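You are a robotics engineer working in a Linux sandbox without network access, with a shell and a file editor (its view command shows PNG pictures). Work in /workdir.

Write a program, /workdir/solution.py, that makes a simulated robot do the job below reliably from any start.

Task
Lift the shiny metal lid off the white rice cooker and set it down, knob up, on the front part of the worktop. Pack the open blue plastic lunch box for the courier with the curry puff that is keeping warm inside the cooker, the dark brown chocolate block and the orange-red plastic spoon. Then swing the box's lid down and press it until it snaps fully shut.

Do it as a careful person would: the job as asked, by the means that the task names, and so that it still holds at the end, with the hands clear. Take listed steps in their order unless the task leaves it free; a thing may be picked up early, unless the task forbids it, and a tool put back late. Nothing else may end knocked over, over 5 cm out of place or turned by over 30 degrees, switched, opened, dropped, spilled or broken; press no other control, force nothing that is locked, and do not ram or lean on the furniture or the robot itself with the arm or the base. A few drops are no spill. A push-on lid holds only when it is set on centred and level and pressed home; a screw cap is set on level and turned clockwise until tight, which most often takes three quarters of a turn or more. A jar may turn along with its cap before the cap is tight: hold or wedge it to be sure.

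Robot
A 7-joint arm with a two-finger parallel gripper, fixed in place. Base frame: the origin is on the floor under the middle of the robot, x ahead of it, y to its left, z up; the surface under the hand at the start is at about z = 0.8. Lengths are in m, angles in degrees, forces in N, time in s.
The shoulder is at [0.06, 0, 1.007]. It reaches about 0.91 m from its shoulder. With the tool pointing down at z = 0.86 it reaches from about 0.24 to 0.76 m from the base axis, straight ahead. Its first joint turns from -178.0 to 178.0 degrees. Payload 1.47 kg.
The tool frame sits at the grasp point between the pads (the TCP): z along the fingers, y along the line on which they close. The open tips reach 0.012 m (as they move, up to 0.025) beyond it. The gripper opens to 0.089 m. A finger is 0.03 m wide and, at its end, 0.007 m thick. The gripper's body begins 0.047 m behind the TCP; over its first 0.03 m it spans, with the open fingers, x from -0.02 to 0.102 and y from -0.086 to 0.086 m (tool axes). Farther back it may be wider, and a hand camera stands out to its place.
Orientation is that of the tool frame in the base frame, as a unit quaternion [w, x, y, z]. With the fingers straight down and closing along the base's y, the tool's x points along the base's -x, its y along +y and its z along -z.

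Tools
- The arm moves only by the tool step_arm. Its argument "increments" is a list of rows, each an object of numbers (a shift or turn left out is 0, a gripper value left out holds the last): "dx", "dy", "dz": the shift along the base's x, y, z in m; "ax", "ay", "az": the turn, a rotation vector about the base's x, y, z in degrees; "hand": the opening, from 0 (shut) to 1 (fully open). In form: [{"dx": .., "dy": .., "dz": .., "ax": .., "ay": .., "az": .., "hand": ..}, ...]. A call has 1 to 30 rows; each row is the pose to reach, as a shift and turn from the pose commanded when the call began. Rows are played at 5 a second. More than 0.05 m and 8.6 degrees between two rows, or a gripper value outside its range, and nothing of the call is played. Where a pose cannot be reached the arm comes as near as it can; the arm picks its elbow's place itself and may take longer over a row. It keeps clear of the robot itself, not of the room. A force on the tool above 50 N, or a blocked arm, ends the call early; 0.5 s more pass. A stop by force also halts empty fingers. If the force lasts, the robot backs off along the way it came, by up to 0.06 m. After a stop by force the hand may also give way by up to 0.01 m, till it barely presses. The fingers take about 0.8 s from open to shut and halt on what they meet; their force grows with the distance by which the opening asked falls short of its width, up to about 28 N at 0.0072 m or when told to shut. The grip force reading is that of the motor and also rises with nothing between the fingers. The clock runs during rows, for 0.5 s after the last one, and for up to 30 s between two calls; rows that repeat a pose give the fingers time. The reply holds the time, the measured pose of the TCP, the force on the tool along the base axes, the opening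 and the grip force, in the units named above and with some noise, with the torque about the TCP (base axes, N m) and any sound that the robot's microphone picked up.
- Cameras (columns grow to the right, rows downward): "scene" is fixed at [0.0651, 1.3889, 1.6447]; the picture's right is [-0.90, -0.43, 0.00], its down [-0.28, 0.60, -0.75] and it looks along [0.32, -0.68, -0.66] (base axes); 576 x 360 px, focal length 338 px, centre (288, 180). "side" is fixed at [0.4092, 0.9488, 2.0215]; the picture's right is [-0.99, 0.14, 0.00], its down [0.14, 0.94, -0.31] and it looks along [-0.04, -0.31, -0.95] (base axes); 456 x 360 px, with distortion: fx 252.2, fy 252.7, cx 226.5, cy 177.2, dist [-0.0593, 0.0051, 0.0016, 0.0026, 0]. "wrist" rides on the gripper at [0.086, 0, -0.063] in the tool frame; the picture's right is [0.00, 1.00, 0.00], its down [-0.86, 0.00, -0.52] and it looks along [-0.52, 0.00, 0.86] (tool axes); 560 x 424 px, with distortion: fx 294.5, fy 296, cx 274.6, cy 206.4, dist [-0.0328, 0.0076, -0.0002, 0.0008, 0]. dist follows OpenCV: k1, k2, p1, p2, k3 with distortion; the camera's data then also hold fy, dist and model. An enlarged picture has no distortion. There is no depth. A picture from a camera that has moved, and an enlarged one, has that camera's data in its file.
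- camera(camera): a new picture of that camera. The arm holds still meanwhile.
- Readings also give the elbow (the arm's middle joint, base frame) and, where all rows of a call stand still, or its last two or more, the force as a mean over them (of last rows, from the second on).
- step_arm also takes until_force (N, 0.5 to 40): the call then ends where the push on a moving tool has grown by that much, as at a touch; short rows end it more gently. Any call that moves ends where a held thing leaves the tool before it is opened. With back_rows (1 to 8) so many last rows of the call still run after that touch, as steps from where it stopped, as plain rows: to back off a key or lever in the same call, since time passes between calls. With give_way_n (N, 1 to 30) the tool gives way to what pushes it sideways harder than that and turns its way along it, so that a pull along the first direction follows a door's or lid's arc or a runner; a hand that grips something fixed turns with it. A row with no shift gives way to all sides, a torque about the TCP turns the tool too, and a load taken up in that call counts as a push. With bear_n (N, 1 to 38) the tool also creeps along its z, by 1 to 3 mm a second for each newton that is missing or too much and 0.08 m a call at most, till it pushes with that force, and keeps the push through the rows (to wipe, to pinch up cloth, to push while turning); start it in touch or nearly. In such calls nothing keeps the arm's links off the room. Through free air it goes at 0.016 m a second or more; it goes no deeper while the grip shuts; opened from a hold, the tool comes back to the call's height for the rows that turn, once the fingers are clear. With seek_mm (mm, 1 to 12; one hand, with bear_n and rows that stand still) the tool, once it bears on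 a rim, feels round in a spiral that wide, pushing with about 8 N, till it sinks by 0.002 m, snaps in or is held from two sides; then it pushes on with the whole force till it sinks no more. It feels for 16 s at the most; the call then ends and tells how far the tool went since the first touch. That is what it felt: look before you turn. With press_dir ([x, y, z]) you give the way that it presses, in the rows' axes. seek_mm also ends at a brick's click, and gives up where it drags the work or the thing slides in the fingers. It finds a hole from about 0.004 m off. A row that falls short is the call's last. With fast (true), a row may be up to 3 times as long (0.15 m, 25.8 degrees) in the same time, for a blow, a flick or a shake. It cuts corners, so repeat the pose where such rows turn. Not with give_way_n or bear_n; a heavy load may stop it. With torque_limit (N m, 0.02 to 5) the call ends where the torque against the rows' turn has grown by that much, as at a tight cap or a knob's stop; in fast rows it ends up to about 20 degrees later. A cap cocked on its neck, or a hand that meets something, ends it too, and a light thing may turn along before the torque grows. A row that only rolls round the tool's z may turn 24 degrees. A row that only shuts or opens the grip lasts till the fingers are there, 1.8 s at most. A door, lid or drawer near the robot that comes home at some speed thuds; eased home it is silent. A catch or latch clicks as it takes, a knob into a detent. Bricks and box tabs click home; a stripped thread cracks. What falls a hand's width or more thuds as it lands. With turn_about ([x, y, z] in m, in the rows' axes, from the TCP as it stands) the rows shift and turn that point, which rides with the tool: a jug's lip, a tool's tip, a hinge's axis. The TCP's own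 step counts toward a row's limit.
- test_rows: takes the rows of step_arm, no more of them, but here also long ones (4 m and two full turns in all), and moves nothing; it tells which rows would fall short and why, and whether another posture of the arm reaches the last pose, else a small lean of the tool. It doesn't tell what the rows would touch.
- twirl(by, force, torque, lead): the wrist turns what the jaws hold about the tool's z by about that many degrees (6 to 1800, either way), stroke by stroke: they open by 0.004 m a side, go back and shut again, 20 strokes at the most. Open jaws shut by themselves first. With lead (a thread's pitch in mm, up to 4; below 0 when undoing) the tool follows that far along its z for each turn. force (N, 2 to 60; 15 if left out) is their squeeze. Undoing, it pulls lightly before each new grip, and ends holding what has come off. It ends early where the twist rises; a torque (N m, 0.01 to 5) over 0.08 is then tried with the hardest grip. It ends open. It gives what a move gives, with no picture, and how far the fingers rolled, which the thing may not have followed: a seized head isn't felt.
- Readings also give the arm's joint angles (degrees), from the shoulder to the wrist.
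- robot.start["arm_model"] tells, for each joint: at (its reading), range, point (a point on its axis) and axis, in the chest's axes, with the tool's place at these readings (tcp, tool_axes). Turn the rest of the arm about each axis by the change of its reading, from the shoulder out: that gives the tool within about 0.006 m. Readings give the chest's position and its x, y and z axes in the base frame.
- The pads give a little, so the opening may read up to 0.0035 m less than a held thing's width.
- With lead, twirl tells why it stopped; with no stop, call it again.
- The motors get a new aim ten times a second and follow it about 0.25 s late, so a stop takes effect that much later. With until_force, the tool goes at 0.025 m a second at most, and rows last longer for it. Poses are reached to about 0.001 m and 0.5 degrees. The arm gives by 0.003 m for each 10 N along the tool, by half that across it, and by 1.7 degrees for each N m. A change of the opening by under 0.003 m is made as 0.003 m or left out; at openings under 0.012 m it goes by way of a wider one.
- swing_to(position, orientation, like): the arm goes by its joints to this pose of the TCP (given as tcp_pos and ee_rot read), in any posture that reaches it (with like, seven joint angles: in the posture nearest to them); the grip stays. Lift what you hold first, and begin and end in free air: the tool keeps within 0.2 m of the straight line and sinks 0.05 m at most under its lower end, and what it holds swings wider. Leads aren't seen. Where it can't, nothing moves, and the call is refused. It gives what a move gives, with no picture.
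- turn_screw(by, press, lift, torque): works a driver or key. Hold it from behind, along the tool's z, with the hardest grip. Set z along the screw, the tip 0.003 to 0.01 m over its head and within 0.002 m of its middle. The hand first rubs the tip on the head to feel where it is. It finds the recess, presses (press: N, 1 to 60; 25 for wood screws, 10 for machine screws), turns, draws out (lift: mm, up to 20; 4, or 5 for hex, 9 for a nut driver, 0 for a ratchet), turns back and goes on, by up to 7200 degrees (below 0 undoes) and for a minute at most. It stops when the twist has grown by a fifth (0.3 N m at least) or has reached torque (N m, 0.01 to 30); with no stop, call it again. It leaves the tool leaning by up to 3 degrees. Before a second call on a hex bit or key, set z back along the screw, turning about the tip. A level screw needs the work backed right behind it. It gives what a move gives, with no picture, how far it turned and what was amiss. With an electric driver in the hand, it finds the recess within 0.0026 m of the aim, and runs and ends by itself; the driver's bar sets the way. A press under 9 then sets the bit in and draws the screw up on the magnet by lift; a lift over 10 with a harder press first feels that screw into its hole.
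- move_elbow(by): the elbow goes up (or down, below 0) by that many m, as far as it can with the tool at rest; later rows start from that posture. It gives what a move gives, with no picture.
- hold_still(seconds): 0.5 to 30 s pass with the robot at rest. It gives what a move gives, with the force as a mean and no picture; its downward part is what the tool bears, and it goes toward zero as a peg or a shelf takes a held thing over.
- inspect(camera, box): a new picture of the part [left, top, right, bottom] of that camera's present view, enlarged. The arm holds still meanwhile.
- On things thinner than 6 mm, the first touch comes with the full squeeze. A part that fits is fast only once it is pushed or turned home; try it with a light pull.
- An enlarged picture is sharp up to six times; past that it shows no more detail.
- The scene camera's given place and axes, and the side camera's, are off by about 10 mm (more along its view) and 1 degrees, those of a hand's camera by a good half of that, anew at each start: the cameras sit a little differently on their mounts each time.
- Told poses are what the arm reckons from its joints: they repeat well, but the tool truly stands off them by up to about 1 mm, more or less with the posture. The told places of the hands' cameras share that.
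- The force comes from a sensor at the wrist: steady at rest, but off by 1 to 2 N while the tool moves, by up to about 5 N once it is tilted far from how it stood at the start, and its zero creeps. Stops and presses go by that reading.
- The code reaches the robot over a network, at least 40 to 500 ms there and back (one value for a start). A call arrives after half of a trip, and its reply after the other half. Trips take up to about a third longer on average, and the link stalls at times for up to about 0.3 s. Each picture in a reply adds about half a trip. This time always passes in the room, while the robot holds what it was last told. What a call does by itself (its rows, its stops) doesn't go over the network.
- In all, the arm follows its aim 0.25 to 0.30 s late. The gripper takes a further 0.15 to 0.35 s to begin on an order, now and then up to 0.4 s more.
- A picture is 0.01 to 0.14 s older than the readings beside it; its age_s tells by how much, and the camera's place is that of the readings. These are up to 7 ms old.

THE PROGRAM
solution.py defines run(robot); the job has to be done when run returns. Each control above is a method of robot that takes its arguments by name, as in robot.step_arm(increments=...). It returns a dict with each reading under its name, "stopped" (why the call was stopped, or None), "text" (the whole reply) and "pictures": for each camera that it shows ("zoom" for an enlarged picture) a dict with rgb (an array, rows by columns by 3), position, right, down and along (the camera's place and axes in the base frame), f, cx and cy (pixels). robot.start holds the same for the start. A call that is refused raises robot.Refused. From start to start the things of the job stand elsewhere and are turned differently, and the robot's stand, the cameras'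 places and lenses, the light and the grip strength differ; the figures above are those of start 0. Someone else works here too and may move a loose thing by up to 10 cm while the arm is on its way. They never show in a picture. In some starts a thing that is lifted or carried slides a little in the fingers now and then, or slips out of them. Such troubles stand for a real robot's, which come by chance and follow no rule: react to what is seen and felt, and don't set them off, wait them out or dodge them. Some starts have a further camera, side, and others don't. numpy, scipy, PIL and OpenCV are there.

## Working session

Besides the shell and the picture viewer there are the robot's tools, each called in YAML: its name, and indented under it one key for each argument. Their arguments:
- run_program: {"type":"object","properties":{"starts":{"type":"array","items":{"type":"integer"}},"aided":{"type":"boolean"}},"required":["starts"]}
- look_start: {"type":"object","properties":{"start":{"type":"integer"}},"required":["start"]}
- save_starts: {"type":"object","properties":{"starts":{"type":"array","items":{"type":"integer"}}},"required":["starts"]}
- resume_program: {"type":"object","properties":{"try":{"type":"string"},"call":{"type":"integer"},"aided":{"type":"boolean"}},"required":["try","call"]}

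Start 0 reads:
clock: 0.0
tcp_pos: [0.3555, 0.3984, 1.1379]
ee_rot: [0.0, 0.001, 1.0, 0.0]
force: [0.0, 0.0, 0.0]
ft_torque: [0.0, 0.0, 0.0]
grip_width: 0.0887
grasp_force: 0.1
joint angles: [53.5, 5.6, 0.0, 82.0, 0.0, 92.3, -126.5]
elbow: [0.1081, 0.0651, 1.293]
chest position: [-0.0, 0.0001, 1.007]
chest axes: [[1.0, 0.0, 0.0], [0.0, 1.0, 0.0], [0.0, 0.0, 1.0]]
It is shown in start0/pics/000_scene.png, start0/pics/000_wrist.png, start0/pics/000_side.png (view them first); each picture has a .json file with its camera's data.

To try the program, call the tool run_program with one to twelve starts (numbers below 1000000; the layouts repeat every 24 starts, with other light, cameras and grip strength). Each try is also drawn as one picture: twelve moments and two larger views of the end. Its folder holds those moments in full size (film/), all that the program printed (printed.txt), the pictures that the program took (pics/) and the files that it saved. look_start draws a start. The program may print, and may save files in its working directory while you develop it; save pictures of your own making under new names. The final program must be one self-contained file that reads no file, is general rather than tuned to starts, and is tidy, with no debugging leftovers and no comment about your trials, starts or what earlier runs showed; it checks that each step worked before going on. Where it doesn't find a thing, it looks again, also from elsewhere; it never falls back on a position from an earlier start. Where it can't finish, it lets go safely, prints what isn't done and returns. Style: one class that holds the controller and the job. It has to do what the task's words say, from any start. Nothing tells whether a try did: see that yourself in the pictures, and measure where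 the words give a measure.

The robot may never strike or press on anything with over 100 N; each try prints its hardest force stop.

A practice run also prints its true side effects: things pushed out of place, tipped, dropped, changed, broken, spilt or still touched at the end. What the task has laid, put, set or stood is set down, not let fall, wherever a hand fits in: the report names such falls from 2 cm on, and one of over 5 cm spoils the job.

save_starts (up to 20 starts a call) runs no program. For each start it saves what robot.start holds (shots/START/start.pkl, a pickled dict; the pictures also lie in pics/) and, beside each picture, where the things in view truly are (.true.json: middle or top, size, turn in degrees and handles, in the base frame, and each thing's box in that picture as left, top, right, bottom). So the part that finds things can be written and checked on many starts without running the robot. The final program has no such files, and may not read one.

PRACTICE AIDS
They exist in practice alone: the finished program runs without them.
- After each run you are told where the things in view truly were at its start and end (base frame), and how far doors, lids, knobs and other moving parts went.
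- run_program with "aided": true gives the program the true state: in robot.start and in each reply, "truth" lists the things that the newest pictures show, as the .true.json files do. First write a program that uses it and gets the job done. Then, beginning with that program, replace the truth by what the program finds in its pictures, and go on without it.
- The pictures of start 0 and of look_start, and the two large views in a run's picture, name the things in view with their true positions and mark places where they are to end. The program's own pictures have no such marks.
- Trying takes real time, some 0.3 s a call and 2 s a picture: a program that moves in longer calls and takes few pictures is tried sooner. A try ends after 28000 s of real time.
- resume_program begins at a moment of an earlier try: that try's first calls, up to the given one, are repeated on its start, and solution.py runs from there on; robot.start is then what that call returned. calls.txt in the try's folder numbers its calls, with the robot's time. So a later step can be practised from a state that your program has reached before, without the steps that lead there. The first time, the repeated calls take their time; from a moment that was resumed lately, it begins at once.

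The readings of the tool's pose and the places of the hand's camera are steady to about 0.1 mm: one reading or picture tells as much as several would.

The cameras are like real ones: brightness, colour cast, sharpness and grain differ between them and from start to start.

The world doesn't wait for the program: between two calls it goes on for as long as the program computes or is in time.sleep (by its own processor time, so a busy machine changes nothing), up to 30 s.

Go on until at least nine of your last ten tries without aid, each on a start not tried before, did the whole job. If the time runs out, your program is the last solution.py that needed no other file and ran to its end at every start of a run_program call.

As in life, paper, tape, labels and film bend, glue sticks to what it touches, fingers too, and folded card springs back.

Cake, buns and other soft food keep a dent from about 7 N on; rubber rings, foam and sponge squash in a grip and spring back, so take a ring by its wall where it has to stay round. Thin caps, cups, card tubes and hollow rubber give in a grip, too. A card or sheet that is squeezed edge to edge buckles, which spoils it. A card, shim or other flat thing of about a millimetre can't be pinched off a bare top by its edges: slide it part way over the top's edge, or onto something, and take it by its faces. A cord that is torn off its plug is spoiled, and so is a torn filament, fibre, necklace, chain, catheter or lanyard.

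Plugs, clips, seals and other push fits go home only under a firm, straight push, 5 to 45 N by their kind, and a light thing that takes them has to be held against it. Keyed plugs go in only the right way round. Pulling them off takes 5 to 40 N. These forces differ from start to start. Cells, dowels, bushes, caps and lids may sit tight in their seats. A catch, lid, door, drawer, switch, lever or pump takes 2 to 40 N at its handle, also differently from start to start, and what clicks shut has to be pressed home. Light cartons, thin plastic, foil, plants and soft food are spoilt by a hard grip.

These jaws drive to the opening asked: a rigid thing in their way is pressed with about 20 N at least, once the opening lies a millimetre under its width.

```bash
cd /workdir; ls -laR . | head -50; cat start0/pics/*.json; nproc; free -g; python3 -c "import cv2, scipy, numpy; print(cv2.__version__, scipy.__version__, numpy.__version__)"; pip list 2>/dev/null
```

```text
.:
total 16
drwxr-xr-x  4 agent agent 4096 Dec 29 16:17 .
drwxr-xr-x 22 root  root  4096 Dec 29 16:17 ..
drwxr-xr-x  2 agent agent 4096 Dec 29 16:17 pics
drwxr-xr-x  3 agent agent 4096 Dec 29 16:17 start0

./pics:
total 8
drwxr-xr-x 2 agent agent 4096 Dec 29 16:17 .
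drwxr-xr-x 4 agent agent 4096 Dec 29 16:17 ..

./start0:
total 12
drwxr-xr-x 3 agent agent 4096 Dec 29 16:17 .
drwxr-xr-x 4 agent agent 4096 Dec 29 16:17 ..
drwxr-xr-x 2 agent agent 4096 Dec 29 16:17 pics

./start0/pics:
total 940
drwxr-xr-x 2 agent agent   4096 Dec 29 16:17 .
drwxr-xr-x 3 agent agent   4096 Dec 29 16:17 ..
-rw-r--r-- 1 agent agent    199 Jan  1  1970 000_scene.json
-rw-r--r-- 1 agent agent 341683 Jan  1  1970 000_scene.png
-rw-r--r-- 1 agent agent    275 Jan  1  1970 000_side.json
-rw-r--r-- 1 agent agent 231673 Jan  1  1970 000_side.png
-rw-r--r-- 1 agent agent    276 Jan  1  1970 000_wrist.json
-rw-r--r-- 1 agent agent 362233 Jan  1  1970 000_wrist.png
{"position": [0.0651, 1.3889, 1.6447], "right": [-0.9034, -0.4287, 0.0], "down": [-0.2834, 0.5973, -0.7503], "along": [0.3216, -0.6779, -0.6611], "f": 338.0, "cx": 288.0, "cy": 180.0, "age_s": 0.031}{"position": [0.4092, 0.9488, 2.0215], "right": [-0.9897, 0.1429, 0.0], "down": [0.1357, 0.9403, -0.312], "along": [-0.0446, -0.3088, -0.9501], "f": 252.2, "cx": 226.5, "cy": 177.2, "fy": 252.7, "dist": [-0.0593, 0.0051, 0.0016, 0.0026, 0], "model": "radial", "age_s": 0.052}{"position": [0.2695, 0.3989, 1.2001], "right": [0.0007, 1.0, -0.0005], "down": [0.8562, -0.0003, 0.5167], "along": [0.5167, -0.0009, -0.8562], "f": 294.5, "cx": 274.6, "cy": 206.4, "fy": 296.0, "dist": [-0.0328, 0.0076, -0.0002, 0.0008, 0], "model": "radial", "age_s": 0.023}2
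               total        used        free      shared  buff/cache   available
Mem:               3           0           3           0           0           3
Swap:              0           0           0
4.12.0 1.16.1 2.3.5
```

View /workdir/start0/pics/000_scene.png

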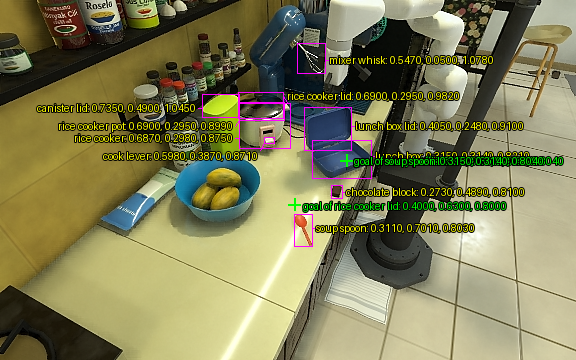

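View /workdir/start0/pics/000_wrist.png

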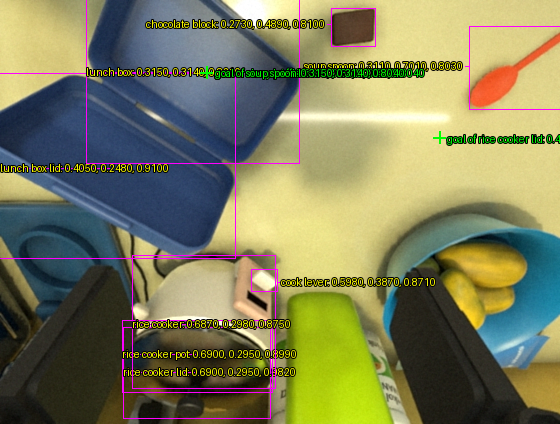

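View /workdir/start0/pics/000_side.png

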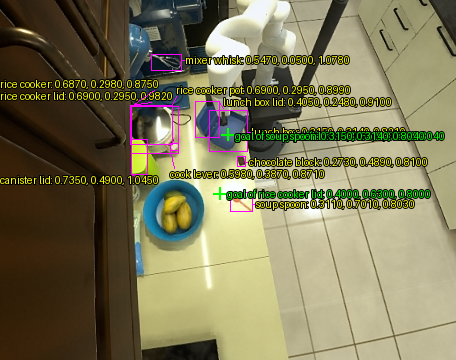

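save_starts:
  starts: [0,1,2,3,4,5,6,7,8,9,10,11,12,13,14,15,16,17,18,19]

```text
shots/0: start.pkl, pics/000_scene.true.json, pics/000_wrist.true.json, pics/000_side.true.json
shots/1: start.pkl, pics/000_scene.true.json, pics/000_wrist.true.json, pics/000_side.true.json
shots/2: start.pkl, pics/000_scene.true.json, pics/000_wrist.true.json, pics/000_side.true.json
shots/3: start.pkl, pics/000_scene.true.json, pics/000_wrist.true.json, pics/000_side.true.json
shots/4: start.pkl, pics/000_scene.true.json, pics/000_wrist.true.json, pics/000_side.true.json
shots/5: start.pkl, pics/000_scene.true.json, pics/000_wrist.true.json, pics/000_side.true.json
shots/6: start.pkl, pics/000_scene.true.json, pics/000_wrist.true.json, pics/000_side.true.json
shots/7: start.pkl, pics/000_scene.true.json, pics/000_wrist.true.json, pics/000_side.true.json
shots/8: start.pkl, pics/000_scene.true.json, pics/000_wrist.true.json, pics/000_side.true.json
shots/9: start.pkl, pics/000_scene.true.json, pics/000_wrist.true.json, pics/000_side.true.json
shots/10: start.pkl, pics/000_scene.true.json, pics/000_wrist.true.json, pics/000_side.true.json
shots/11: start.pkl, pics/000_scene.true.json, pics/000_wrist.true.json, pics/000_side.true.json
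shots/12: start.pkl, pics/000_scene.true.json, pics/000_wrist.true.json, pics/000_side.true.json
shots/13: start.pkl, pics/000_scene.true.json, pics/000_wrist.true.json, pics/000_side.true.json
shots/14: start.pkl, pics/000_scene.true.json, pics/000_wrist.true.json, pics/000_side.true.json
shots/15: start.pkl, pics/000_scene.true.json, pics/000_wrist.true.json, pics/000_side.true.json
shots/16: start.pkl, pics/000_scene.true.json, pics/000_wrist.true.json, pics/000_side.true.json
shots/17: start.pkl, pics/000_scene.true.json, pics/000_wrist.true.json, pics/000_side.true.json
shots/18: start.pkl, pics/000_scene.true.json, pics/000_wrist.true.json, pics/000_side.true.json
shots/19: start.pkl, pics/000_scene.true.json, pics/000_wrist.true.json, pics/000_side.true.json
```

save_starts:
  starts: [20,21,22,23,24,25,26,27,28,29,30,31,32,33,34,35,36,37,38,39]

```text
shots/20: start.pkl, pics/000_scene.true.json, pics/000_wrist.true.json, pics/000_side.true.json
shots/21: start.pkl, pics/000_scene.true.json, pics/000_wrist.true.json, pics/000_side.true.json
shots/22: start.pkl, pics/000_scene.true.json, pics/000_wrist.true.json, pics/000_side.true.json
shots/23: start.pkl, pics/000_scene.true.json, pics/000_wrist.true.json, pics/000_side.true.json
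shots/24: start.pkl, pics/000_scene.true.json, pics/000_wrist.true.json, pics/000_side.true.json
shots/25: start.pkl, pics/000_scene.true.json, pics/000_wrist.true.json, pics/000_side.true.json
shots/26: start.pkl, pics/000_scene.true.json, pics/000_wrist.true.json, pics/000_side.true.json
shots/27: start.pkl, pics/000_scene.true.json, pics/000_wrist.true.json, pics/000_side.true.json
shots/28: start.pkl, pics/000_scene.true.json, pics/000_wrist.true.json, pics/000_side.true.json
shots/29: start.pkl, pics/000_scene.true.json, pics/000_wrist.true.json, pics/000_side.true.json
shots/30: start.pkl, pics/000_scene.true.json, pics/000_wrist.true.json, pics/000_side.true.json
shots/31: start.pkl, pics/000_scene.true.json, pics/000_wrist.true.json, pics/000_side.true.json
shots/32: start.pkl, pics/000_scene.true.json, pics/000_wrist.true.json, pics/000_side.true.json
shots/33: start.pkl, pics/000_scene.true.json, pics/000_wrist.true.json, pics/000_side.true.json
shots/34: start.pkl, pics/000_scene.true.json, pics/000_wrist.true.json, pics/000_side.true.json
shots/35: start.pkl, pics/000_scene.true.json, pics/000_wrist.true.json, pics/000_side.true.json
shots/36: start.pkl, pics/000_scene.true.json, pics/000_wrist.true.json, pics/000_side.true.json
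shots/37: start.pkl, pics/000_scene.true.json, pics/000_wrist.true.json, pics/000_side.true.json
shots/38: start.pkl, pics/000_scene.true.json, pics/000_wrist.true.json, pics/000_side.true.json
shots/39: start.pkl, pics/000_scene.true.json, pics/000_wrist.true.json, pics/000_side.true.json
```

```bash
cd /workdir; ls shots/0 shots/0/pics; cat shots/0/pics/000_scene.true.json; echo; python3 -c "
import pickle
s=pickle.load(open('shots/0/start.pkl','rb'))
for k,v in s.items():
    if k=='pictures':
        for c,p in v.items(): print(c,{a:(b if a!='rgb' else b.shape) for a,b in p.items()})
    else: print(k,v)
"
```

```text
shots/0:
pics
start.pkl

shots/0/pics:
000_scene.json
000_scene.png
000_scene.true.json
000_side.json
000_side.png
000_side.true.json
000_wrist.json
000_wrist.png
000_wrist.true.json
{"time_s": 0.0, "things": [{"name": "rice cooker lid", "centre": [0.69, 0.295, 0.982], "size": [0.202, 0.202, 0.056], "yaw": -135.0, "tilt": 0, "foot_top_z": [0.954, 1.01], "box": [238, 92, 283, 118]}, {"name": "worktop", "top": [0.4, 0.63, 0.8], "size": [0.32, 1.1], "yaw": 180.0}, {"name": "lunch box", "top": [0.315, 0.314, 0.804], "size": [0.182, 0.11], "yaw": -126.0}, {"name": "chocolate block", "centre": [0.273, 0.489, 0.81], "size": [0.045, 0.032, 0.02], "yaw": -83.0, "tilt": 0, "foot_top_z": [0.8, 0.82], "box": [331, 185, 342, 198]}, {"name": "soup spoon", "centre": [0.311, 0.701, 0.803], "size": [0.13, 0.036, 0.007], "yaw": -48.0, "tilt": 0, "foot_top_z": [0.8, 0.807], "box": [294, 214, 312, 246]}, {"name": "lunch box lid", "centre": [0.405, 0.248, 0.91], "handles": [[0.407, 0.247, 0.981]], "moves": "turns", "axis": [0.59, 0.81, 0.0], "pivot": [0.372, 0.272, 0.844], "now": 105.0, "shut_open": [0.0, 105.0], "box": [304, 107, 351, 150]}, {"name": "lunch box", "centre":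 [0.315, 0.314, 0.821], "size": [0.21, 0.138, 0.043], "yaw": -126.0, "tilt": 0, "foot_top_z": [0.8, 0.843], "box": [312, 140, 371, 178]}, {"name": "cook lever", "centre": [0.598, 0.387, 0.871], "handles": [[0.596, 0.389, 0.876]], "moves": "turns", "axis": [-0.71, -0.71, 0.0], "pivot": [0.63, 0.355, 0.87], "now": -0.0, "shut_open": [0.0, 16.0], "box": [264, 137, 274, 143]}, {"name": "canister lid", "centre": [0.735, 0.49, 1.045], "size": [0.092, 0.154, 0.009], "yaw": 180.0, "tilt": 0, "foot_top_z": [1.04, 1.049], "box": [202, 94, 239, 117]}, {"name": "mixer whisk", "centre": [0.547, 0.05, 1.078], "moves": "turns", "axis": [0.79, 0.0, 0.62], "pivot": [0.631, 0.05, 1.143], "now": -0.0, "shut_open": [0.0, 360.0], "box": [297, 43, 325, 73]}, {"name": "rice cooker pot", "centre": [0.69, 0.295, 0.899], "size": [0.188, 0.188, 0.122], "yaw": -135.0, "tilt": 0, "foot_top_z": [0.838, 0.96], "box": [239, 102, 284, 120]}, {"name": "rice cooker", "centre": [0.687, 0.298, 0.875], "size": [0.256, 0.225, 0.15], "yaw": -135.0, "tilt": 0, "foot_top_z": [0.8, 0.95], "box": [239, 103, 290, 148]}]}
stopped None
text clock: 0.0
tcp_pos: [0.3555, 0.3984, 1.1379]
ee_rot: [0.0, 0.001, 1.0, 0.0]
force: [0.0, 0.0, 0.0]
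ft_torque: [0.0, 0.0, 0.0]
grip_width: 0.0887
grasp_force: 0.1
joint angles: [53.5, 5.6, 0.0, 82.0, 0.0, 92.3, -126.5]
elbow: [0.1081, 0.0651, 1.293]
chest position: [-0.0, 0.0001, 1.007]
chest axes: [[1.0, 0.0, 0.0], [0.0, 1.0, 0.0], [0.0, 0.0, 1.0]]
clock 0.0
tcp_pos [0.3555, 0.3984, 1.1379]
ee_rot [0.0, 0.001, 1.0, 0.0]
force [0.0, 0.0, 0.0]
ft_torque [0.0, 0.0, 0.0]
grip_width 0.0887
grasp_force 0.1
joint angles [53.5, 5.6, 0.0, 82.0, 0.0, 92.3, -126.5]
elbow [0.1081, 0.0651, 1.293]
chest position [-0.0, 0.0001, 1.007]
chest axes [[1.0, 0.0, 0.0], [0.0, 1.0, 0.0], [0.0, 0.0, 1.0]]
scene {'position': array([0.0651, 1.3889, 1.6447]), 'right': array([-0.9034, -0.4287,  0.    ]), 'down': array([-0.2834,  0.5973, -0.7503]), 'along': array([ 0.3216, -0.6779, -0.6611]), 'f': 338.0, 'cx': 288.0, 'cy': 180.0, 'age_s': 0.031, 'rgb': (360, 576, 3)}
wrist {'position': array([0.2695, 0.3989, 1.2001]), 'right': array([ 7.e-04,  1.e+00, -5.e-04]), 'down': array([ 8.562e-01, -3.000e-04,  5.167e-01]), 'along': array([ 0.5167, -0.0009, -0.8562]), 'f': 294.5, 'cx': 274.6, 'cy': 206.4, 'fy': 296.0, 'dist': array([-0.0328,  0.0076, -0.0002,  0.0008,  0.    ]), 'model': 'radial', 'age_s': 0.023, 'rgb': (424, 560, 3)}
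side {'position': array([0.4092, 0.9488, 2.0215]), 'right': array([-0.9897,  0.1429,  0.    ]), 'down': array([ 0.1357,  0.9403, -0.312 ]), 'along': array([-0.0446, -0.3088, -0.9501]), 'f': 252.2, 'cx': 226.5, 'cy': 177.2, 'fy': 252.7, 'dist': array([-0.0593,  0.0051,  0.0016,  0.0026,  0.    ]), 'model': 'radial', 'age_s': 0.052, 'rgb': (360, 456, 3)}
arm_model {'at': [53.47, 5.64, -0.04, 82.03, -0.02, 92.33, -126.5], 'range': [[-175.0, 175.0], [-116.0, 118.0], [-175.0, 175.0], [-3.0, 181.0], [-175.0, 175.0], [-95.0, 178.0], [-175.0, 175.0]], 'point': [[0.06, 0.0, 0.0], [0.06, 0.0, 0.0], [0.0771, 0.0231, 0.2916], [0.1083, 0.0651, 0.2864], [0.3102, 0.3374, 0.3778], [0.3102, 0.3374, 0.3778], [0.3555, 0.3985, 0.2808]], 'axis': [[0.0, 0.0, 1.0], [-0.8036, 0.5952, 0.0], [0.0585, 0.079, 0.9952], [-0.8032, 0.5957, -0.0001], [0.5952, 0.8025, 0.0406], [-0.8032, 0.5957, -0.0004], [0.0003, -0.0003, -1.0]], 'slides': [False, False, False, False, False, False, False], 'tcp': [0.3556, 0.3984, 0.131], 'tool_axes': [[-1.0, 0.0011, -0.0003], [0.0011, 1.0, -0.0003], [0.0003, -0.0003, -1.0]]}
```

```bash
cd /workdir; cat > tab.py <<'E'
import json,pickle,glob,numpy as np
for s in range(40):
    st=pickle.load(open(f'shots/{s}/start.pkl','rb'))
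    T={}
    for f in glob.glob(f'shots/{s}/pics/*.true.json'):
        for t in json.load(open(f))['things']:
            T[t['name']+('_top' if 'top' in t else '')]=t
    print('---',s,list(st['pictures']),st['tcp_pos'],st['ee_rot'],st['chest position'],st['joint angles'], np.round(st['pictures']['scene']['position'],2))
    for k in sorted(T):
        t=T[k]
        if k in('mixer whisk','cook lever','rice cooker pot'):continue
        print('   ',k,t.get('centre',t.get('top')),t.get('size',''),t.get('yaw',''),t.get('now',''),t.get('pivot',''))
E
python3 tab.py | head -270
```

```text
--- 0 ['scene', 'wrist', 'side'] [0.3555, 0.3984, 1.1379] [0.0, 0.001, 1.0, 0.0] [-0.0, 0.0001, 1.007] [53.5, 5.6, 0.0, 82.0, 0.0, 92.3, -126.5] [0.07 1.39 1.64]
    canister lid [0.735, 0.49, 1.045] [0.092, 0.154, 0.009] 180.0  
    chocolate block [0.273, 0.489, 0.81] [0.045, 0.032, 0.02] -83.0  
    lunch box [0.315, 0.314, 0.821] [0.21, 0.138, 0.043] -126.0  
    lunch box lid [0.405, 0.248, 0.91]   105.0 [0.372, 0.272, 0.844]
    lunch box_top [0.315, 0.314, 0.804] [0.182, 0.11] -126.0  
    rice cooker [0.687, 0.298, 0.875] [0.256, 0.225, 0.15] -135.0  
    rice cooker lid [0.69, 0.295, 0.982] [0.202, 0.202, 0.056] -135.0  
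    soup spoon [0.311, 0.701, 0.803] [0.13, 0.036, 0.007] -48.0  
    worktop_top [0.4, 0.63, 0.8] [0.32, 1.1] 180.0  
--- 1 ['scene', 'wrist', 'side'] [0.2683, 0.285, 1.2193] [-0.001, 0.001, 1.0, 0.001] [-0.0001, 0.0001, 1.007] [53.0, -16.6, 0.6, 91.6, 0.3, 105.0, -126.3] [-0.55  0.77  1.68]
    canister lid [0.562, 0.548, 1.045] [0.092, 0.154, 0.009] -135.0  
    chocolate block [0.264, 0.286, 0.81] [0.045, 0.032, 0.02] -31.0  
    lunch box lid [0.506, -0.084, 0.91]   105.0 [0.5, -0.043, 0.844]
    lunch box_top [0.491, 0.027, 0.804] [0.182, 0.11] -172.0  
    rice cooker lid [0.668, 0.378, 0.982] [0.202, 0.202, 0.056] -90.0  
    soup spoon [0.182, 0.409, 0.803] [0.13, 0.036, 0.007] 118.0  
    worktop_top [0.226, 0.41, 0.8] [0.32, 1.1] -135.0  
--- 2 ['scene', 'wrist', 'side'] [0.1833, 0.3726, 1.1858] [0.0, 0.0, 1.0, -0.001] [0.0, -0.0002, 1.007] [71.2, -12.1, 0.4, 93.4, 0.0, 98.8, -108.4] [0.18 1.42 1.67]
    chocolate block [0.496, 0.509, 0.81] [0.045, 0.032, 0.02] 113.0  
    lunch box [0.328, 0.328, 0.821] [0.21, 0.138, 0.043] -96.0  
    lunch box lid [0.439, 0.316, 0.91]   105.0 [0.399, 0.32, 0.844]
    lunch box_top [0.328, 0.328, 0.804] [0.182, 0.11] -96.0  
    rice cooker lid [0.69, 0.295, 0.982] [0.202, 0.202, 0.056] -135.0  
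    soup spoon [0.314, 0.553, 0.803] [0.13, 0.036, 0.007] 43.0  
    worktop_top [0.4, 0.63, 0.8] [0.32, 1.1] 180.0  
--- 3 ['scene', 'wrist', 'side'] [0.3913, 0.0123, 1.19] [0.0, -0.001, 1.0, 0.001] [-0.0001, 0.0, 1.007] [79.2, -41.5, -42.0, 100.2, -28.2, 110.6, -145.5] [1.03 0.7  1.88]
    chocolate block [0.655, 0.228, 0.81] [0.045, 0.032, 0.02] -141.0  
    lunch box [0.305, -0.206, 0.821] [0.21, 0.138, 0.043] -74.0  
    lunch box lid [0.412, -0.175, 0.91]   105.0 [0.373, -0.186, 0.844]
    lunch box_top [0.305, -0.206, 0.804] [0.182, 0.11] -74.0  
    rice cooker lid [0.661, -0.315, 0.982] [0.202, 0.202, 0.056] 180.0  
    soup spoon [0.453, -0.083, 0.803] [0.13, 0.036, 0.007] 172.0  
    worktop_top [0.693, 0.127, 0.8] [0.32, 1.1] 135.0  
--- 4 ['scene', 'wrist', 'side'] [0.2695, 0.3583, 1.1186] [0.0, 0.001, 1.0, 0.0] [0.0001, 0.0, 1.007] [59.3, -11.4, 0.4, 104.2, 0.1, 87.3, -120.3] [-0.35  0.7   1.76]
    chocolate block [0.56, 0.466, 0.81] [0.045, 0.032, 0.02] -108.0  
    lunch box [0.369, 0.251, 0.821] [0.21, 0.138, 0.043] 158.0  
    lunch box lid [0.328, 0.147, 0.91]   105.0 [0.343, 0.185, 0.844]
    lunch box_top [0.369, 0.251, 0.804] [0.182, 0.11] 158.0  
    rice cooker lid [0.69, 0.245, 0.982] [0.202, 0.202, 0.056] -135.0  
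    soup spoon [0.282, 0.578, 0.803] [0.13, 0.036, 0.007] 61.0  
    worktop_top [0.4, 0.58, 0.8] [0.32, 1.1] 180.0  
--- 5 ['scene', 'wrist', 'side'] [0.2319, 0.3803, 1.1639] [0.0, 0.0, 1.0, 0.0] [0.0, -0.0001, 1.0072] [64.2, -8.9, 1.3, 94.0, 0.2, 94.8, -114.5] [-0.02  1.06  1.82]
    chocolate block [0.359, 0.402, 0.81] [0.045, 0.032, 0.02] 62.0  
    lunch box [0.367, 0.22, 0.821] [0.21, 0.138, 0.043] -134.0  
    lunch box lid [0.447, 0.142, 0.91]   105.0 [0.418, 0.17, 0.844]
    lunch box_top [0.367, 0.22, 0.804] [0.182, 0.11] -134.0  
    rice cooker lid [0.74, 0.245, 0.982] [0.202, 0.202, 0.056] -135.0  
    soup spoon [0.361, 0.548, 0.803] [0.13, 0.036, 0.007] -179.0  
    worktop_top [0.45, 0.58, 0.8] [0.32, 1.1] 180.0  
--- 6 ['scene', 'wrist', 'side'] [0.384, -0.0775, 1.1559] [0.0, 0.001, 1.0, 0.0] [0.0001, -0.0002, 1.007] [-83.5, -41.4, 41.1, 108.1, 26.6, 103.9, 136.7] [ 0.02 -0.45  1.76]
    canister lid [0.735, 0.04, 1.045] [0.092, 0.154, 0.009] 180.0  
    chocolate block [0.368, 0.083, 0.81] [0.045, 0.032, 0.02] -78.0  
    cumin jar [0.83, -0.09, 1.11] [0.042, 0.042, 0.1] -118.0  
    green canister [0.735, 0.04, 0.92] [0.089, 0.148, 0.24] 180.0  
    lunch box [0.368, -0.279, 0.821] [0.21, 0.138, 0.043] -71.0  
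    lunch box lid [0.474, -0.243, 0.91]   105.0 [0.435, -0.256, 0.844]
    lunch box_top [0.368, -0.279, 0.804] [0.182, 0.11] -71.0  
    rice cooker [0.687, -0.152, 0.875] [0.256, 0.225, 0.15] -135.0  
    rice cooker lid [0.69, -0.155, 0.982] [0.202, 0.202, 0.056] -135.0  
    soup spoon [0.342, 0.207, 0.803] [0.13, 0.036, 0.007] 159.0  
    worktop_top [0.4, 0.18, 0.8] [0.32, 1.1] 180.0  
--- 7 ['scene', 'wrist', 'side'] [0.4525, 0.0972, 1.1278] [0.0, 0.001, 1.0, 0.0] [0.0001, 0.0002, 1.0069] [95.7, -34.8, -56.8, 102.6, -28.7, 97.2, -139.5] [-0.22  1.07  2.18]
    chocolate block [0.467, 0.386, 0.81] [0.045, 0.032, 0.02] -13.0  
    dispenser tap [0.452, -0.24, 1.231]   0.0 [0.475, -0.24, 1.22]
    lunch box [0.388, 0.178, 0.821] [0.21, 0.138, 0.043] -84.0  
    lunch box lid [0.499, 0.189, 0.91]   105.0 [0.459, 0.185, 0.844]
    lunch box_top [0.388, 0.178, 0.804] [0.182, 0.11] -84.0  
    mixer head [0.779, 0.0, 1.142]   52.0 [0.81, 0.0, 1.035]
    rice cooker [0.737, 0.248, 0.875] [0.256, 0.225, 0.15] -135.0  
    rice cooker cord [0.736, 0.128, 0.812]    
    rice cooker lid [0.74, 0.245, 0.982] [0.202, 0.202, 0.056] -135.0  
    soup spoon [0.369, 0.615, 0.803] [0.13, 0.036, 0.007] -76.0  
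    stand mixer [0.7, 0.0, 0.924] [0.184, 0.3, 0.248] -90.0  
    water temperature dial [0.405, -0.24, 1.165]   0.0 [0.42, -0.24, 1.165]
    worktop_top [0.45, 0.58, 0.8] [0.32, 1.1] 180.0  
--- 8 ['scene', 'wrist', 'side'] [0.2077, 0.3827, 1.1609] [0.0, 0.001, 1.0, 0.0] [0.0001, 0.0, 1.0069] [68.1, -10.4, 0.8, 96.1, 0.1, 94.3, -111.1] [ 0.34 -0.2   1.85]
    chocolate block [0.432, 0.362, 0.81] [0.045, 0.032, 0.02] -73.0  
    lunch box lid [0.355, 0.213, 0.91]   105.0 [0.36, 0.172, 0.844]
    lunch box_top [0.368, 0.102, 0.804] [0.182, 0.11] 7.0  
    rice cooker lid [0.69, 0.195, 0.982] [0.202, 0.202, 0.056] -135.0  
    soup spoon [0.447, 0.541, 0.803] [0.13, 0.036, 0.007] 84.0  
    worktop_top [0.4, 0.53, 0.8] [0.32, 1.1] 180.0  
--- 9 ['scene', 'wrist', 'side'] [0.3824, 0.2605, 1.2169] [0.0, 0.001, 1.0, -0.001] [-0.0001, 0.0001, 1.0072] [38.9, -5.1, 0.1, 80.7, -0.1, 104.5, -140.9] [-0.43  0.79  1.69]
    canister lid [0.735, 0.44, 1.045] [0.092, 0.154, 0.009] 180.0  
    chocolate block [0.538, 0.481, 0.81] [0.045, 0.032, 0.02] 0.0  
    lunch box [0.306, 0.241, 0.821] [0.21, 0.138, 0.043] 87.0  
    lunch box lid [0.194, 0.246, 0.91]   105.0 [0.235, 0.244, 0.844]
    lunch box_top [0.306, 0.241, 0.804] [0.182, 0.11] 87.0  
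    mixer head [0.729, 0.0, 1.142]   52.0 [0.76, 0.0, 1.035]
    rice cooker lid [0.69, 0.245, 0.982] [0.202, 0.202, 0.056] -135.0  
    soup spoon [0.397, 0.575, 0.803] [0.13, 0.036, 0.007] -43.0  
    worktop_top [0.4, 0.58, 0.8] [0.32, 1.1] 180.0  
--- 10 ['scene', 'wrist', 'side'] [0.3914, 0.0017, 1.1908] [0.0, 0.0, 1.0, 0.0] [-0.0003, 0.0001, 1.0072] [78.1, -41.8, -42.1, 100.0, -28.6, 111.0, -146.9] [-0.37  0.84  1.58]
    chocolate block [0.402, 0.392, 0.81] [0.045, 0.032, 0.02] 76.0  
    dispenser tap [0.452, -0.24, 1.231]   0.0 [0.475, -0.24, 1.22]
    lunch box [0.402, 0.173, 0.821] [0.21, 0.138, 0.043] -122.0  
    lunch box lid [0.497, 0.114, 0.91]   105.0 [0.462, 0.135, 0.844]
    lunch box_top [0.402, 0.173, 0.804] [0.182, 0.11] -122.0  
    mixer bowl [0.741, -0.255, 1.293] [0.235, 0.2, 0.145] -120.0  
    mixer head [0.779, 0.0, 1.142]   52.0 [0.81, 0.0, 1.035]
    rice cooker lid [0.74, 0.245, 0.982] [0.202, 0.202, 0.056] -135.0  
    soup spoon [0.351, 0.621, 0.803] [0.13, 0.036, 0.007] 54.0  
    water temperature dial [0.405, -0.24, 1.165]   0.0 [0.42, -0.24, 1.165]
    worktop_top [0.45, 0.58, 0.8] [0.32, 1.1] 180.0  
--- 11 ['scene', 'wrist', 'side'] [0.3193, -0.0272, 1.1515] [0.0, 0.001, 1.0, 0.0] [-0.0001, 0.0001, 1.007] [-85.7, -60.0, 33.1, 116.3, 31.6, 115.4, 127.2] [-0.21  1.26  1.72]
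    chocolate block [0.436, 0.61, 0.81] [0.045, 0.032, 0.02] 49.0  
    lunch box [0.283, 0.117, 0.821] [0.21, 0.138, 0.043] -84.0  
    lunch box lid [0.394, 0.128, 0.91]   105.0 [0.354, 0.124, 0.844]
    lunch box_top [0.283, 0.117, 0.804] [0.182, 0.11] -84.0  
    mixer bowl [0.691, -0.205, 1.293] [0.235, 0.2, 0.145] -120.0  
    mixer head [0.729, 0.05, 1.142]   52.0 [0.76, 0.05, 1.035]
    rice cooker lid [0.69, 0.295, 0.982] [0.202, 0.202, 0.056] -135.0  
    soup spoon [0.315, 0.628, 0.803] [0.13, 0.036, 0.007] -121.0  
    worktop_top [0.4, 0.63, 0.8] [0.32, 1.1] 180.0  
--- 12 ['scene', 'wrist', 'side'] [0.2602, 0.3675, 1.1402] [0.0, 0.001, 1.0, -0.002] [-0.0, 0.0001, 1.0069] [61.0, -9.8, 0.4, 98.9, 0.0, 91.0, -118.5] [0.06 1.29 1.7 ]
    chocolate block [0.272, 0.562, 0.81] [0.045, 0.032, 0.02] 41.0  
    lunch box [0.352, 0.385, 0.821] [0.21, 0.138, 0.043] 113.0  
    lunch box lid [0.249, 0.342, 0.91]   105.0 [0.287, 0.357, 0.844]
    lunch box_top [0.352, 0.385, 0.804] [0.182, 0.11] 113.0  
    rice cooker lid [0.69, 0.245, 0.982] [0.202, 0.202, 0.056] -135.0  
    soup spoon [0.398, 0.64, 0.803] [0.13, 0.036, 0.007] -146.0  
    worktop_top [0.4, 0.58, 0.8] [0.32, 1.1] 180.0  
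--- 13 ['scene', 'wrist', 'side'] [0.3918, -0.0016, 1.1472] [-0.001, 0.001, 1.0, 0.0] [0.0001, 0.0001, 1.0071] [-78.2, -47.3, 43.1, 109.3, 31.5, 106.5, 144.1] [-0.13  1.19  1.84]
    chocolate block [0.244, 0.491, 0.81] [0.045, 0.032, 0.02] 94.0  
    dispenser tap [0.402, -0.19, 1.231]   0.0 [0.425, -0.19, 1.22]
    lunch box [0.284, 0.119, 0.821] [0.21, 0.138, 0.043] -83.0  
    lunch box lid [0.395, 0.132, 0.91]   105.0 [0.355, 0.127, 0.844]
    lunch box_top [0.284, 0.119, 0.804] [0.182, 0.11] -83.0  
    mixer bowl [0.691, -0.205, 1.293] [0.235, 0.2, 0.145] -120.0  
    mixer head [0.729, 0.05, 1.142]   52.0 [0.76, 0.05, 1.035]
    mixer speed dial [0.755, -0.029, 0.93]   0.0 [0.755, -0.014, 0.93]
    rice cooker lid [0.69, 0.295, 0.982] [0.202, 0.202, 0.056] -135.0  
    soup spoon [0.265, 0.382, 0.803] [0.13, 0.036, 0.007] 131.0  
    stand mixer [0.65, 0.05, 0.924] [0.184, 0.3, 0.248] -90.0  
    water temperature dial [0.355, -0.19, 1.165]   0.0 [0.37, -0.19, 1.165]
    worktop_top [0.4, 0.63, 0.8] [0.32, 1.1] 180.0  
--- 14 ['scene', 'wrist', 'side'] [0.4068, -0.2685, 1.1306] [0.0, 0.0, 1.0, 0.0] [-0.0002, 0.0001, 1.0071] [-35.4, -6.5, -2.2, 97.2, -0.2, 89.2, 142.5] [0.96 0.72 1.91]
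    chocolate block [0.52, -0.222, 0.81] [0.045, 0.032, 0.02] 30.0  
    dispenser tap [0.15, -0.489, 1.231]   0.0 [0.166, -0.506, 1.22]
    lunch box [0.345, -0.123, 0.821] [0.21, 0.138, 0.043] -137.0  
    lunch box lid [0.422, -0.205, 0.91]   105.0 [0.394, -0.175, 0.844]
    lunch box_top [0.345, -0.123, 0.804] [0.182, 0.11] -137.0  
    mixer head [0.551, -0.551, 1.142]   52.0 [0.573, -0.573, 1.035]
    rice cooker [0.696, -0.346, 0.875] [0.256, 0.225, 0.15] 180.0  
    rice cooker cord [0.612, -0.43, 0.812]    
    rice cooker lid [0.696, -0.35, 0.982] [0.202, 0.202, 0.056] 180.0  
    soup spoon [0.542, 0.023, 0.803] [0.13, 0.036, 0.007] -176.0  
    stand mixer [0.495, -0.495, 0.924] [0.184, 0.3, 0.248] -135.0  
    water temperature dial [0.117, -0.456, 1.165]   0.0 [0.127, -0.467, 1.165]
    worktop_top [0.728, 0.092, 0.8] [0.32, 1.1] 135.0  
--- 15 ['scene', 'wrist', 'side'] [0.3913, -0.0153, 1.2161] [0.002, 0.002, 1.0, 0.004] [-0.0001, 0.0001, 1.0069] [-98.8, -49.1, 42.5, 92.1, 37.7, 122.5, 134.6] [-0.21  1.22  1.61]
    chocolate block [0.474, 0.411, 0.81] [0.045, 0.032, 0.02] 140.0  
    lunch box lid [0.406, 0.269, 0.91]   105.0 [0.367, 0.282, 0.844]
    lunch box_top [0.3, 0.306, 0.804] [0.182, 0.11] -109.0  
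    mixer bowl [0.691, -0.205, 1.293] [0.235, 0.2, 0.145] -120.0  
    mixer head [0.729, 0.05, 1.142]   52.0 [0.76, 0.05, 1.035]
    rice cooker lid [0.69, 0.295, 0.982] [0.202, 0.202, 0.056] -135.0  
    soup spoon [0.379, 0.699, 0.803] [0.13, 0.036, 0.007] -50.0  
    worktop_top [0.4, 0.63, 0.8] [0.32, 1.1] 180.0  
--- 16 ['scene', 'wrist', 'side'] [0.2893, 0.4371, 1.1418] [0.0, 0.001, 1.0, 0.0] [-0.0001, -0.0002, 1.0069] [62.0, 5.4, 0.4, 81.7, -0.1, 92.9, -117.6] [0.3  1.49 1.53]
    chocolate block [0.396, 0.546, 0.81] [0.045, 0.032, 0.02] 161.0  
    lunch box [0.424, 0.32, 0.821] [0.21, 0.138, 0.043] 163.0  
    lunch box lid [0.392, 0.213, 0.91]   105.0 [0.404, 0.252, 0.844]
    lunch box_top [0.424, 0.32, 0.804] [0.182, 0.11] 163.0  
    rice cooker lid [0.74, 0.245, 0.982] [0.202, 0.202, 0.056] -135.0  
    soup spoon [0.394, 0.468, 0.803] [0.13, 0.036, 0.007] -166.0  
    worktop_top [0.45, 0.58, 0.8] [0.32, 1.1] 180.0  
--- 17 ['scene', 'wrist', 'side'] [0.402, -0.1792, 1.1995] [0.0, 0.0, 1.0, 0.0] [-0.0001, -0.0001, 1.0069] [-40.3, -12.5, 10.2, 91.2, 2.3, 101.1, 150.2] [0.67 0.83 1.77]
    chocolate block [0.71, -0.034, 0.81] [0.045, 0.032, 0.02] 164.0  
    dispenser tap [0.185, -0.454, 1.231]   0.0 [0.202, -0.47, 1.22]
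    lunch box [0.517, 0.013, 0.821] [0.21, 0.138, 0.043] -103.0  
    lunch box lid [0.626, -0.012, 0.91]   105.0 [0.586, -0.003, 0.844]
    lunch box_top [0.517, 0.013, 0.804] [0.182, 0.11] -103.0  
    mixer head [0.586, -0.516, 1.142]   52.0 [0.608, -0.537, 1.035]
    rice cooker lid [0.732, -0.315, 0.982] [0.202, 0.202, 0.056] 180.0  
    soup spoon [0.723, 0.135, 0.803] [0.13, 0.036, 0.007] -82.0  
    water temperature dial [0.152, -0.421, 1.165]   0.0 [0.163, -0.431, 1.165]
    worktop_top [0.764, 0.127, 0.8] [0.32, 1.1] 135.0  
--- 18 ['scene', 'wrist', 'side'] [0.3664, 0.1396, 1.1246] [0.0, 0.002, 1.0, 0.0] [-0.0, -0.0, 1.007] [66.5, -31.5, -29.1, 115.4, -14.7, 92.6, -139.4] [0.31 1.19 1.89]
    chocolate block [0.409, 0.658, 0.81] [0.045, 0.032, 0.02] 62.0  
    dispenser tap [0.402, -0.24, 1.231]   0.0 [0.425, -0.24, 1.22]
    lunch box [0.288, 0.332, 0.821] [0.21, 0.138, 0.043] 102.0  
    lunch box lid [0.179, 0.309, 0.91]   105.0 [0.219, 0.317, 0.844]
    lunch box_top [0.288, 0.332, 0.804] [0.182, 0.11] 102.0  
    mixer head [0.729, 0.0, 1.142]   52.0 [0.76, 0.0, 1.035]
    rice cooker [0.687, 0.248, 0.875] [0.256, 0.225, 0.15] -135.0  
    rice cooker cord [0.686, 0.128, 0.812]    
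    rice cooker lid [0.69, 0.245, 0.982] [0.202, 0.202, 0.056] -135.0  
    soup spoon [0.283, 0.653, 0.803] [0.13, 0.036, 0.007] -42.0  
    water temperature dial [0.355, -0.24, 1.165]   0.0 [0.37, -0.24, 1.165]
    worktop_top [0.4, 0.58, 0.8] [0.32, 1.1] 180.0  
--- 19 ['scene', 'wrist', 'side'] [0.3042, 0.0995, 1.18] [0.0, 0.0, 1.0, 0.0] [0.0, -0.0001, 1.007] [65.3, -41.3, -22.5, 112.2, -15.2, 106.3, -136.3] [-0.25  0.98  1.72]
    chocolate block [0.394, 0.529, 0.81] [0.045, 0.032, 0.02] -100.0  
    dispenser tap [0.402, -0.29, 1.231]   0.0 [0.425, -0.29, 1.22]
    lunch box [0.339, 0.187, 0.821] [0.21, 0.138, 0.043] -162.0  
    lunch box lid [0.373, 0.081, 0.91]   105.0 [0.36, 0.12, 0.844]
    lunch box_top [0.339, 0.187, 0.804] [0.182, 0.11] -162.0  
    rice cooker lid [0.69, 0.195, 0.982] [0.202, 0.202, 0.056] -135.0  
    soup spoon [0.291, 0.351, 0.803] [0.13, 0.036, 0.007] 19.0  
    water temperature dial [0.355, -0.29, 1.165]   0.0 [0.37, -0.29, 1.165]
    worktop_top [0.4, 0.53, 0.8] [0.32, 1.1] 180.0  
--- 20 ['scene', 'wrist', 'side'] [0.3719, -0.1118, 1.1448] [0.001, 0.002, 1.0, 0.001] [0.0002, -0.0002, 1.0072] [-30.0, -26.4, 7.3, 112.6, 3.3, 93.6, 156.8] [-0.01  1.19  1.75]
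    chocolate block [0.528, 0.479, 0.81] [0.045, 0.032, 0.02] 18.0  
    dispenser tap [0.452, -0.24, 1.231]   0.0 [0.475, -0.24, 1.22]
    lunch box [0.382, 0.059, 0.821] [0.21, 0.138, 0.043] 37.0  
    lunch box lid [0.314, 0.148, 0.91]   105.0 [0.339, 0.116, 0.844]
    lunch box_top [0.382, 0.059, 0.804] [0.182, 0.11] 37.0  
    mixer bowl [0.741, -0.255, 1.293] [0.235, 0.2, 0.145] -120.0  
    mixer head [0.779, 0.0, 1.142]   52.0 [0.81, 0.0, 1.035]
    rice cooker lid [0.74, 0.245, 0.982] [0.202, 0.202, 0.056] -135.0  
    soup spoon [0.341, 0.48, 0.803] [0.13, 0.036, 0.007] 76.0  
    worktop_top [0.45, 0.58, 0.8] [0.32, 1.1] 180.0  
--- 21 ['scene', 'wrist', 'side'] [0.3784, -0.0434, 1.1982] [-0.001, 0.001, 1.0, 0.0] [-0.0, -0.0, 1.007] [-83.5, -41.6, 40.1, 99.6, 27.4, 112.1, 139.8] [-0.21  1.22  1.64]
    chocolate block [0.365, 0.528, 0.81] [0.045, 0.032, 0.02] 21.0  
    dispenser tap [0.402, -0.19, 1.231]   0.0 [0.425, -0.19, 1.22]
    lunch box [0.381, 0.148, 0.821] [0.21, 0.138, 0.043] -78.0  
    lunch box lid [0.49, 0.172, 0.91]   105.0 [0.45, 0.163, 0.844]
    lunch box_top [0.381, 0.148, 0.804] [0.182, 0.11] -78.0  
    mixer bowl [0.691, -0.205, 1.293] [0.235, 0.2, 0.145] -120.0  
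    mixer head [0.729, 0.05, 1.142]   52.0 [0.76, 0.05, 1.035]
    rice cooker lid [0.69, 0.295, 0.982] [0.202, 0.202, 0.056] -135.0  
    soup spoon [0.319, 0.702, 0.803] [0.13, 0.036, 0.007] 129.0  
    water temperature dial [0.355, -0.19, 1.165]   0.0 [0.37, -0.19, 1.165]
    worktop_top [0.4, 0.63, 0.8] [0.32, 1.1] 180.0  
--- 22 ['scene', 'wrist', 'side'] [0.3914, -0.0146, 1.2202] [0.001, 0.001, 1.0, 0.0] [0.0, -0.0001, 1.007] [-98.6, -48.5, 42.6, 91.0, 37.2, 122.7, 135.0] [0.23 1.78 1.84]
    chocolate block [0.26, 0.435, 0.81] [0.045, 0.032, 0.02] 36.0  
    lunch box lid [0.25, 0.201, 0.91]   105.0 [0.288, 0.218, 0.844]
    lunch box_top [0.352, 0.248, 0.804] [0.182, 0.11] 115.0  
    mixer bowl [0.691, -0.205, 1.293] [0.235, 0.2, 0.145] -120.0  
    mixer head [0.729, 0.05, 1.142]   52.0 [0.76, 0.05, 1.035]
    rice cooker lid [0.69, 0.295, 0.982] [0.202, 0.202, 0.056] -135.0  
    soup spoon [0.305, 0.71, 0.803] [0.13, 0.036, 0.007] -76.0  
    water temperature dial [0.355, -0.19, 1.165]   0.0 [0.37, -0.19, 1.165]
    worktop_top [0.4, 0.63, 0.8] [0.32, 1.1] 180.0  
--- 23 ['scene', 'wrist', 'side'] [0.2994, 0.1147, 1.201] [-0.001, -0.001, 1.0, 0.0] [-0.0001, 0.0001, 1.007] [62.1, -37.3, -19.3, 107.3, -12.0, 108.0, -137.4] [-0.2   1.17  1.68]
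    chocolate block [0.448, 0.548, 0.81] [0.045, 0.032, 0.02] -72.0  
    dispenser tap [0.452, -0.19, 1.231]   0.0 [0.475, -0.19, 1.22]
    lunch box [0.419, 0.146, 0.821] [0.21, 0.138, 0.043] -173.0  
    lunch box lid [0.434, 0.035, 0.91]   105.0 [0.429, 0.076, 0.844]
    lunch box_top [0.419, 0.146, 0.804] [0.182, 0.11] -173.0  
    rice cooker lid [0.74, 0.295, 0.982] [0.202, 0.202, 0.056] -135.0  
    soup spoon [0.404, 0.671, 0.803] [0.13, 0.036, 0.007] 41.0  
    worktop_top [0.45, 0.63, 0.8] [0.32, 1.1] 180.0  
--- 24 ['scene', 'wrist', 'side'] [0.1458, 0.4486, 1.1596] [0.0, 0.001, 1.0, 0.001] [0.0001, -0.0001, 1.0072] [78.4, -1.4, 0.7, 86.8, 0.0, 94.5, -100.8] [0.11 1.39 1.67]
    chocolate block [0.273, 0.489, 0.81] [0.045, 0.032, 0.02] -83.0  
    lunch box [0.315, 0.314, 0.821] [0.21, 0.138, 0.043] -126.0  
    lunch box lid [0.405, 0.248, 0.91]   105.0 [0.372, 0.272, 0.844]
    lunch box_top [0.315, 0.314, 0.804] [0.182, 0.11] -126.0  
    rice cooker lid [0.69, 0.295, 0.982] [0.202, 0.202, 0.056] -135.0  
    soup spoon [0.311, 0.701, 0.803] [0.13, 0.036, 0.007] -48.0  
    worktop_top [0.4, 0.63, 0.8] [0.32, 1.1] 180.0  
--- 25 ['scene', 'wrist', 'side'] [0.4361, 0.2985, 1.1418] [0.0, 0.0, 1.0, 0.0] [0.0, 0.0, 1.0068] [34.1, 2.5, 4.5, 85.2, -0.2, 92.3, -141.4] [-0.37  0.72  1.86]
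    canister lid [0.562, 0.548, 1.045] [0.092, 0.154, 0.009] -135.0  
    chocolate block [0.264, 0.286, 0.81] [0.045, 0.032, 0.02] -31.0  
    cinnamon jar [0.643, 0.601, 1.115] [0.042, 0.042, 0.11] -77.0  
    coriander seed jar [0.76, 0.485, 1.122] [0.042, 0.042, 0.125] -68.0  
    cumin jar [0.721, 0.523, 1.11] [0.042, 0.042, 0.1] -73.0  
    green canister [0.562, 0.548, 0.92] [0.089, 0.148, 0.24] -135.0  
    lunch box lid [0.506, -0.084, 0.91]   105.0 [0.5, -0.043, 0.844]
    lunch box_top [0.491, 0.027, 0.804] [0.182, 0.11] -172.0  
    oregano jar [0.682, 0.562, 1.105] [0.042, 0.042, 0.09] -67.0  
    rice cooker [0.664, 0.378, 0.875] [0.256, 0.225, 0.15] -90.0  
    rice cooker lid [0.668, 0.378, 0.982] [0.202, 0.202, 0.056] -90.0  
    soup spoon [0.182, 0.409, 0.803] [0.13, 0.036, 0.007] 118.0  
    worktop_top [0.226, 0.41, 0.8] [0.32, 1.1] -135.0  
--- 26 ['scene', 'wrist', 'side'] [0.0435, 0.3891, 1.2221] [0.0, 0.001, 1.0, -0.001] [-0.0001, 0.0001, 1.007] [91.6, -9.5, 0.7, 84.4, 0.2, 105.2, -87.6] [0.15 1.43 1.65]
    chocolate block [0.496, 0.509, 0.81] [0.045, 0.032, 0.02] 113.0  
    lunch box lid [0.439, 0.316, 0.91]   105.0 [0.399, 0.32, 0.844]
    lunch box_top [0.328, 0.328, 0.804] [0.182, 0.11] -96.0  
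```

```bash
cd /workdir; cat > mont.py <<'E'
import sys,cv2,numpy as np
def mont(ims,cols,labels=None,scale=1):
    h=max(i.shape[0] for i in ims);w=max(i.shape[1] for i in ims)
    rows=(len(ims)+cols-1)//cols
    M=np.zeros((rows*h,cols*w,3),np.uint8)
    for k,i in enumerate(ims):
        i=i.copy()
        if labels: cv2.putText(i,str(labels[k]),(4,18),0,0.6,(0,0,255),2)
        M[k//cols*h:k//cols*h+i.shape[0],k%cols*w:k%cols*w+i.shape[1]]=i
    return cv2.resize(M,None,fx=scale,fy=scale,interpolation=cv2.INTER_AREA if scale<1 else cv2.INTER_CUBIC)
if __name__=='__main__':
    out=sys.argv[1];cols=int(sys.argv[2]);sc=float(sys.argv[3]);fs=sys.argv[4:]
    cv2.imwrite(out,mont([cv2.imread(f) for f in fs],cols,[f[-28:] for f in fs],sc))
E
mkdir -p v; python3 mont.py v/a.png 3 1 $(for i in 0 1 2 3 4 5 6 7 8 9 10 11; do echo shots/$i/pics/000_scene.png; done); python3 mont.py v/b.png 3 1 $(for i in 0 1 2 3 4 5 6 7 8 9 10 11; do echo shots/$i/pics/000_wrist.png; done)
```

```text
(no output)
```

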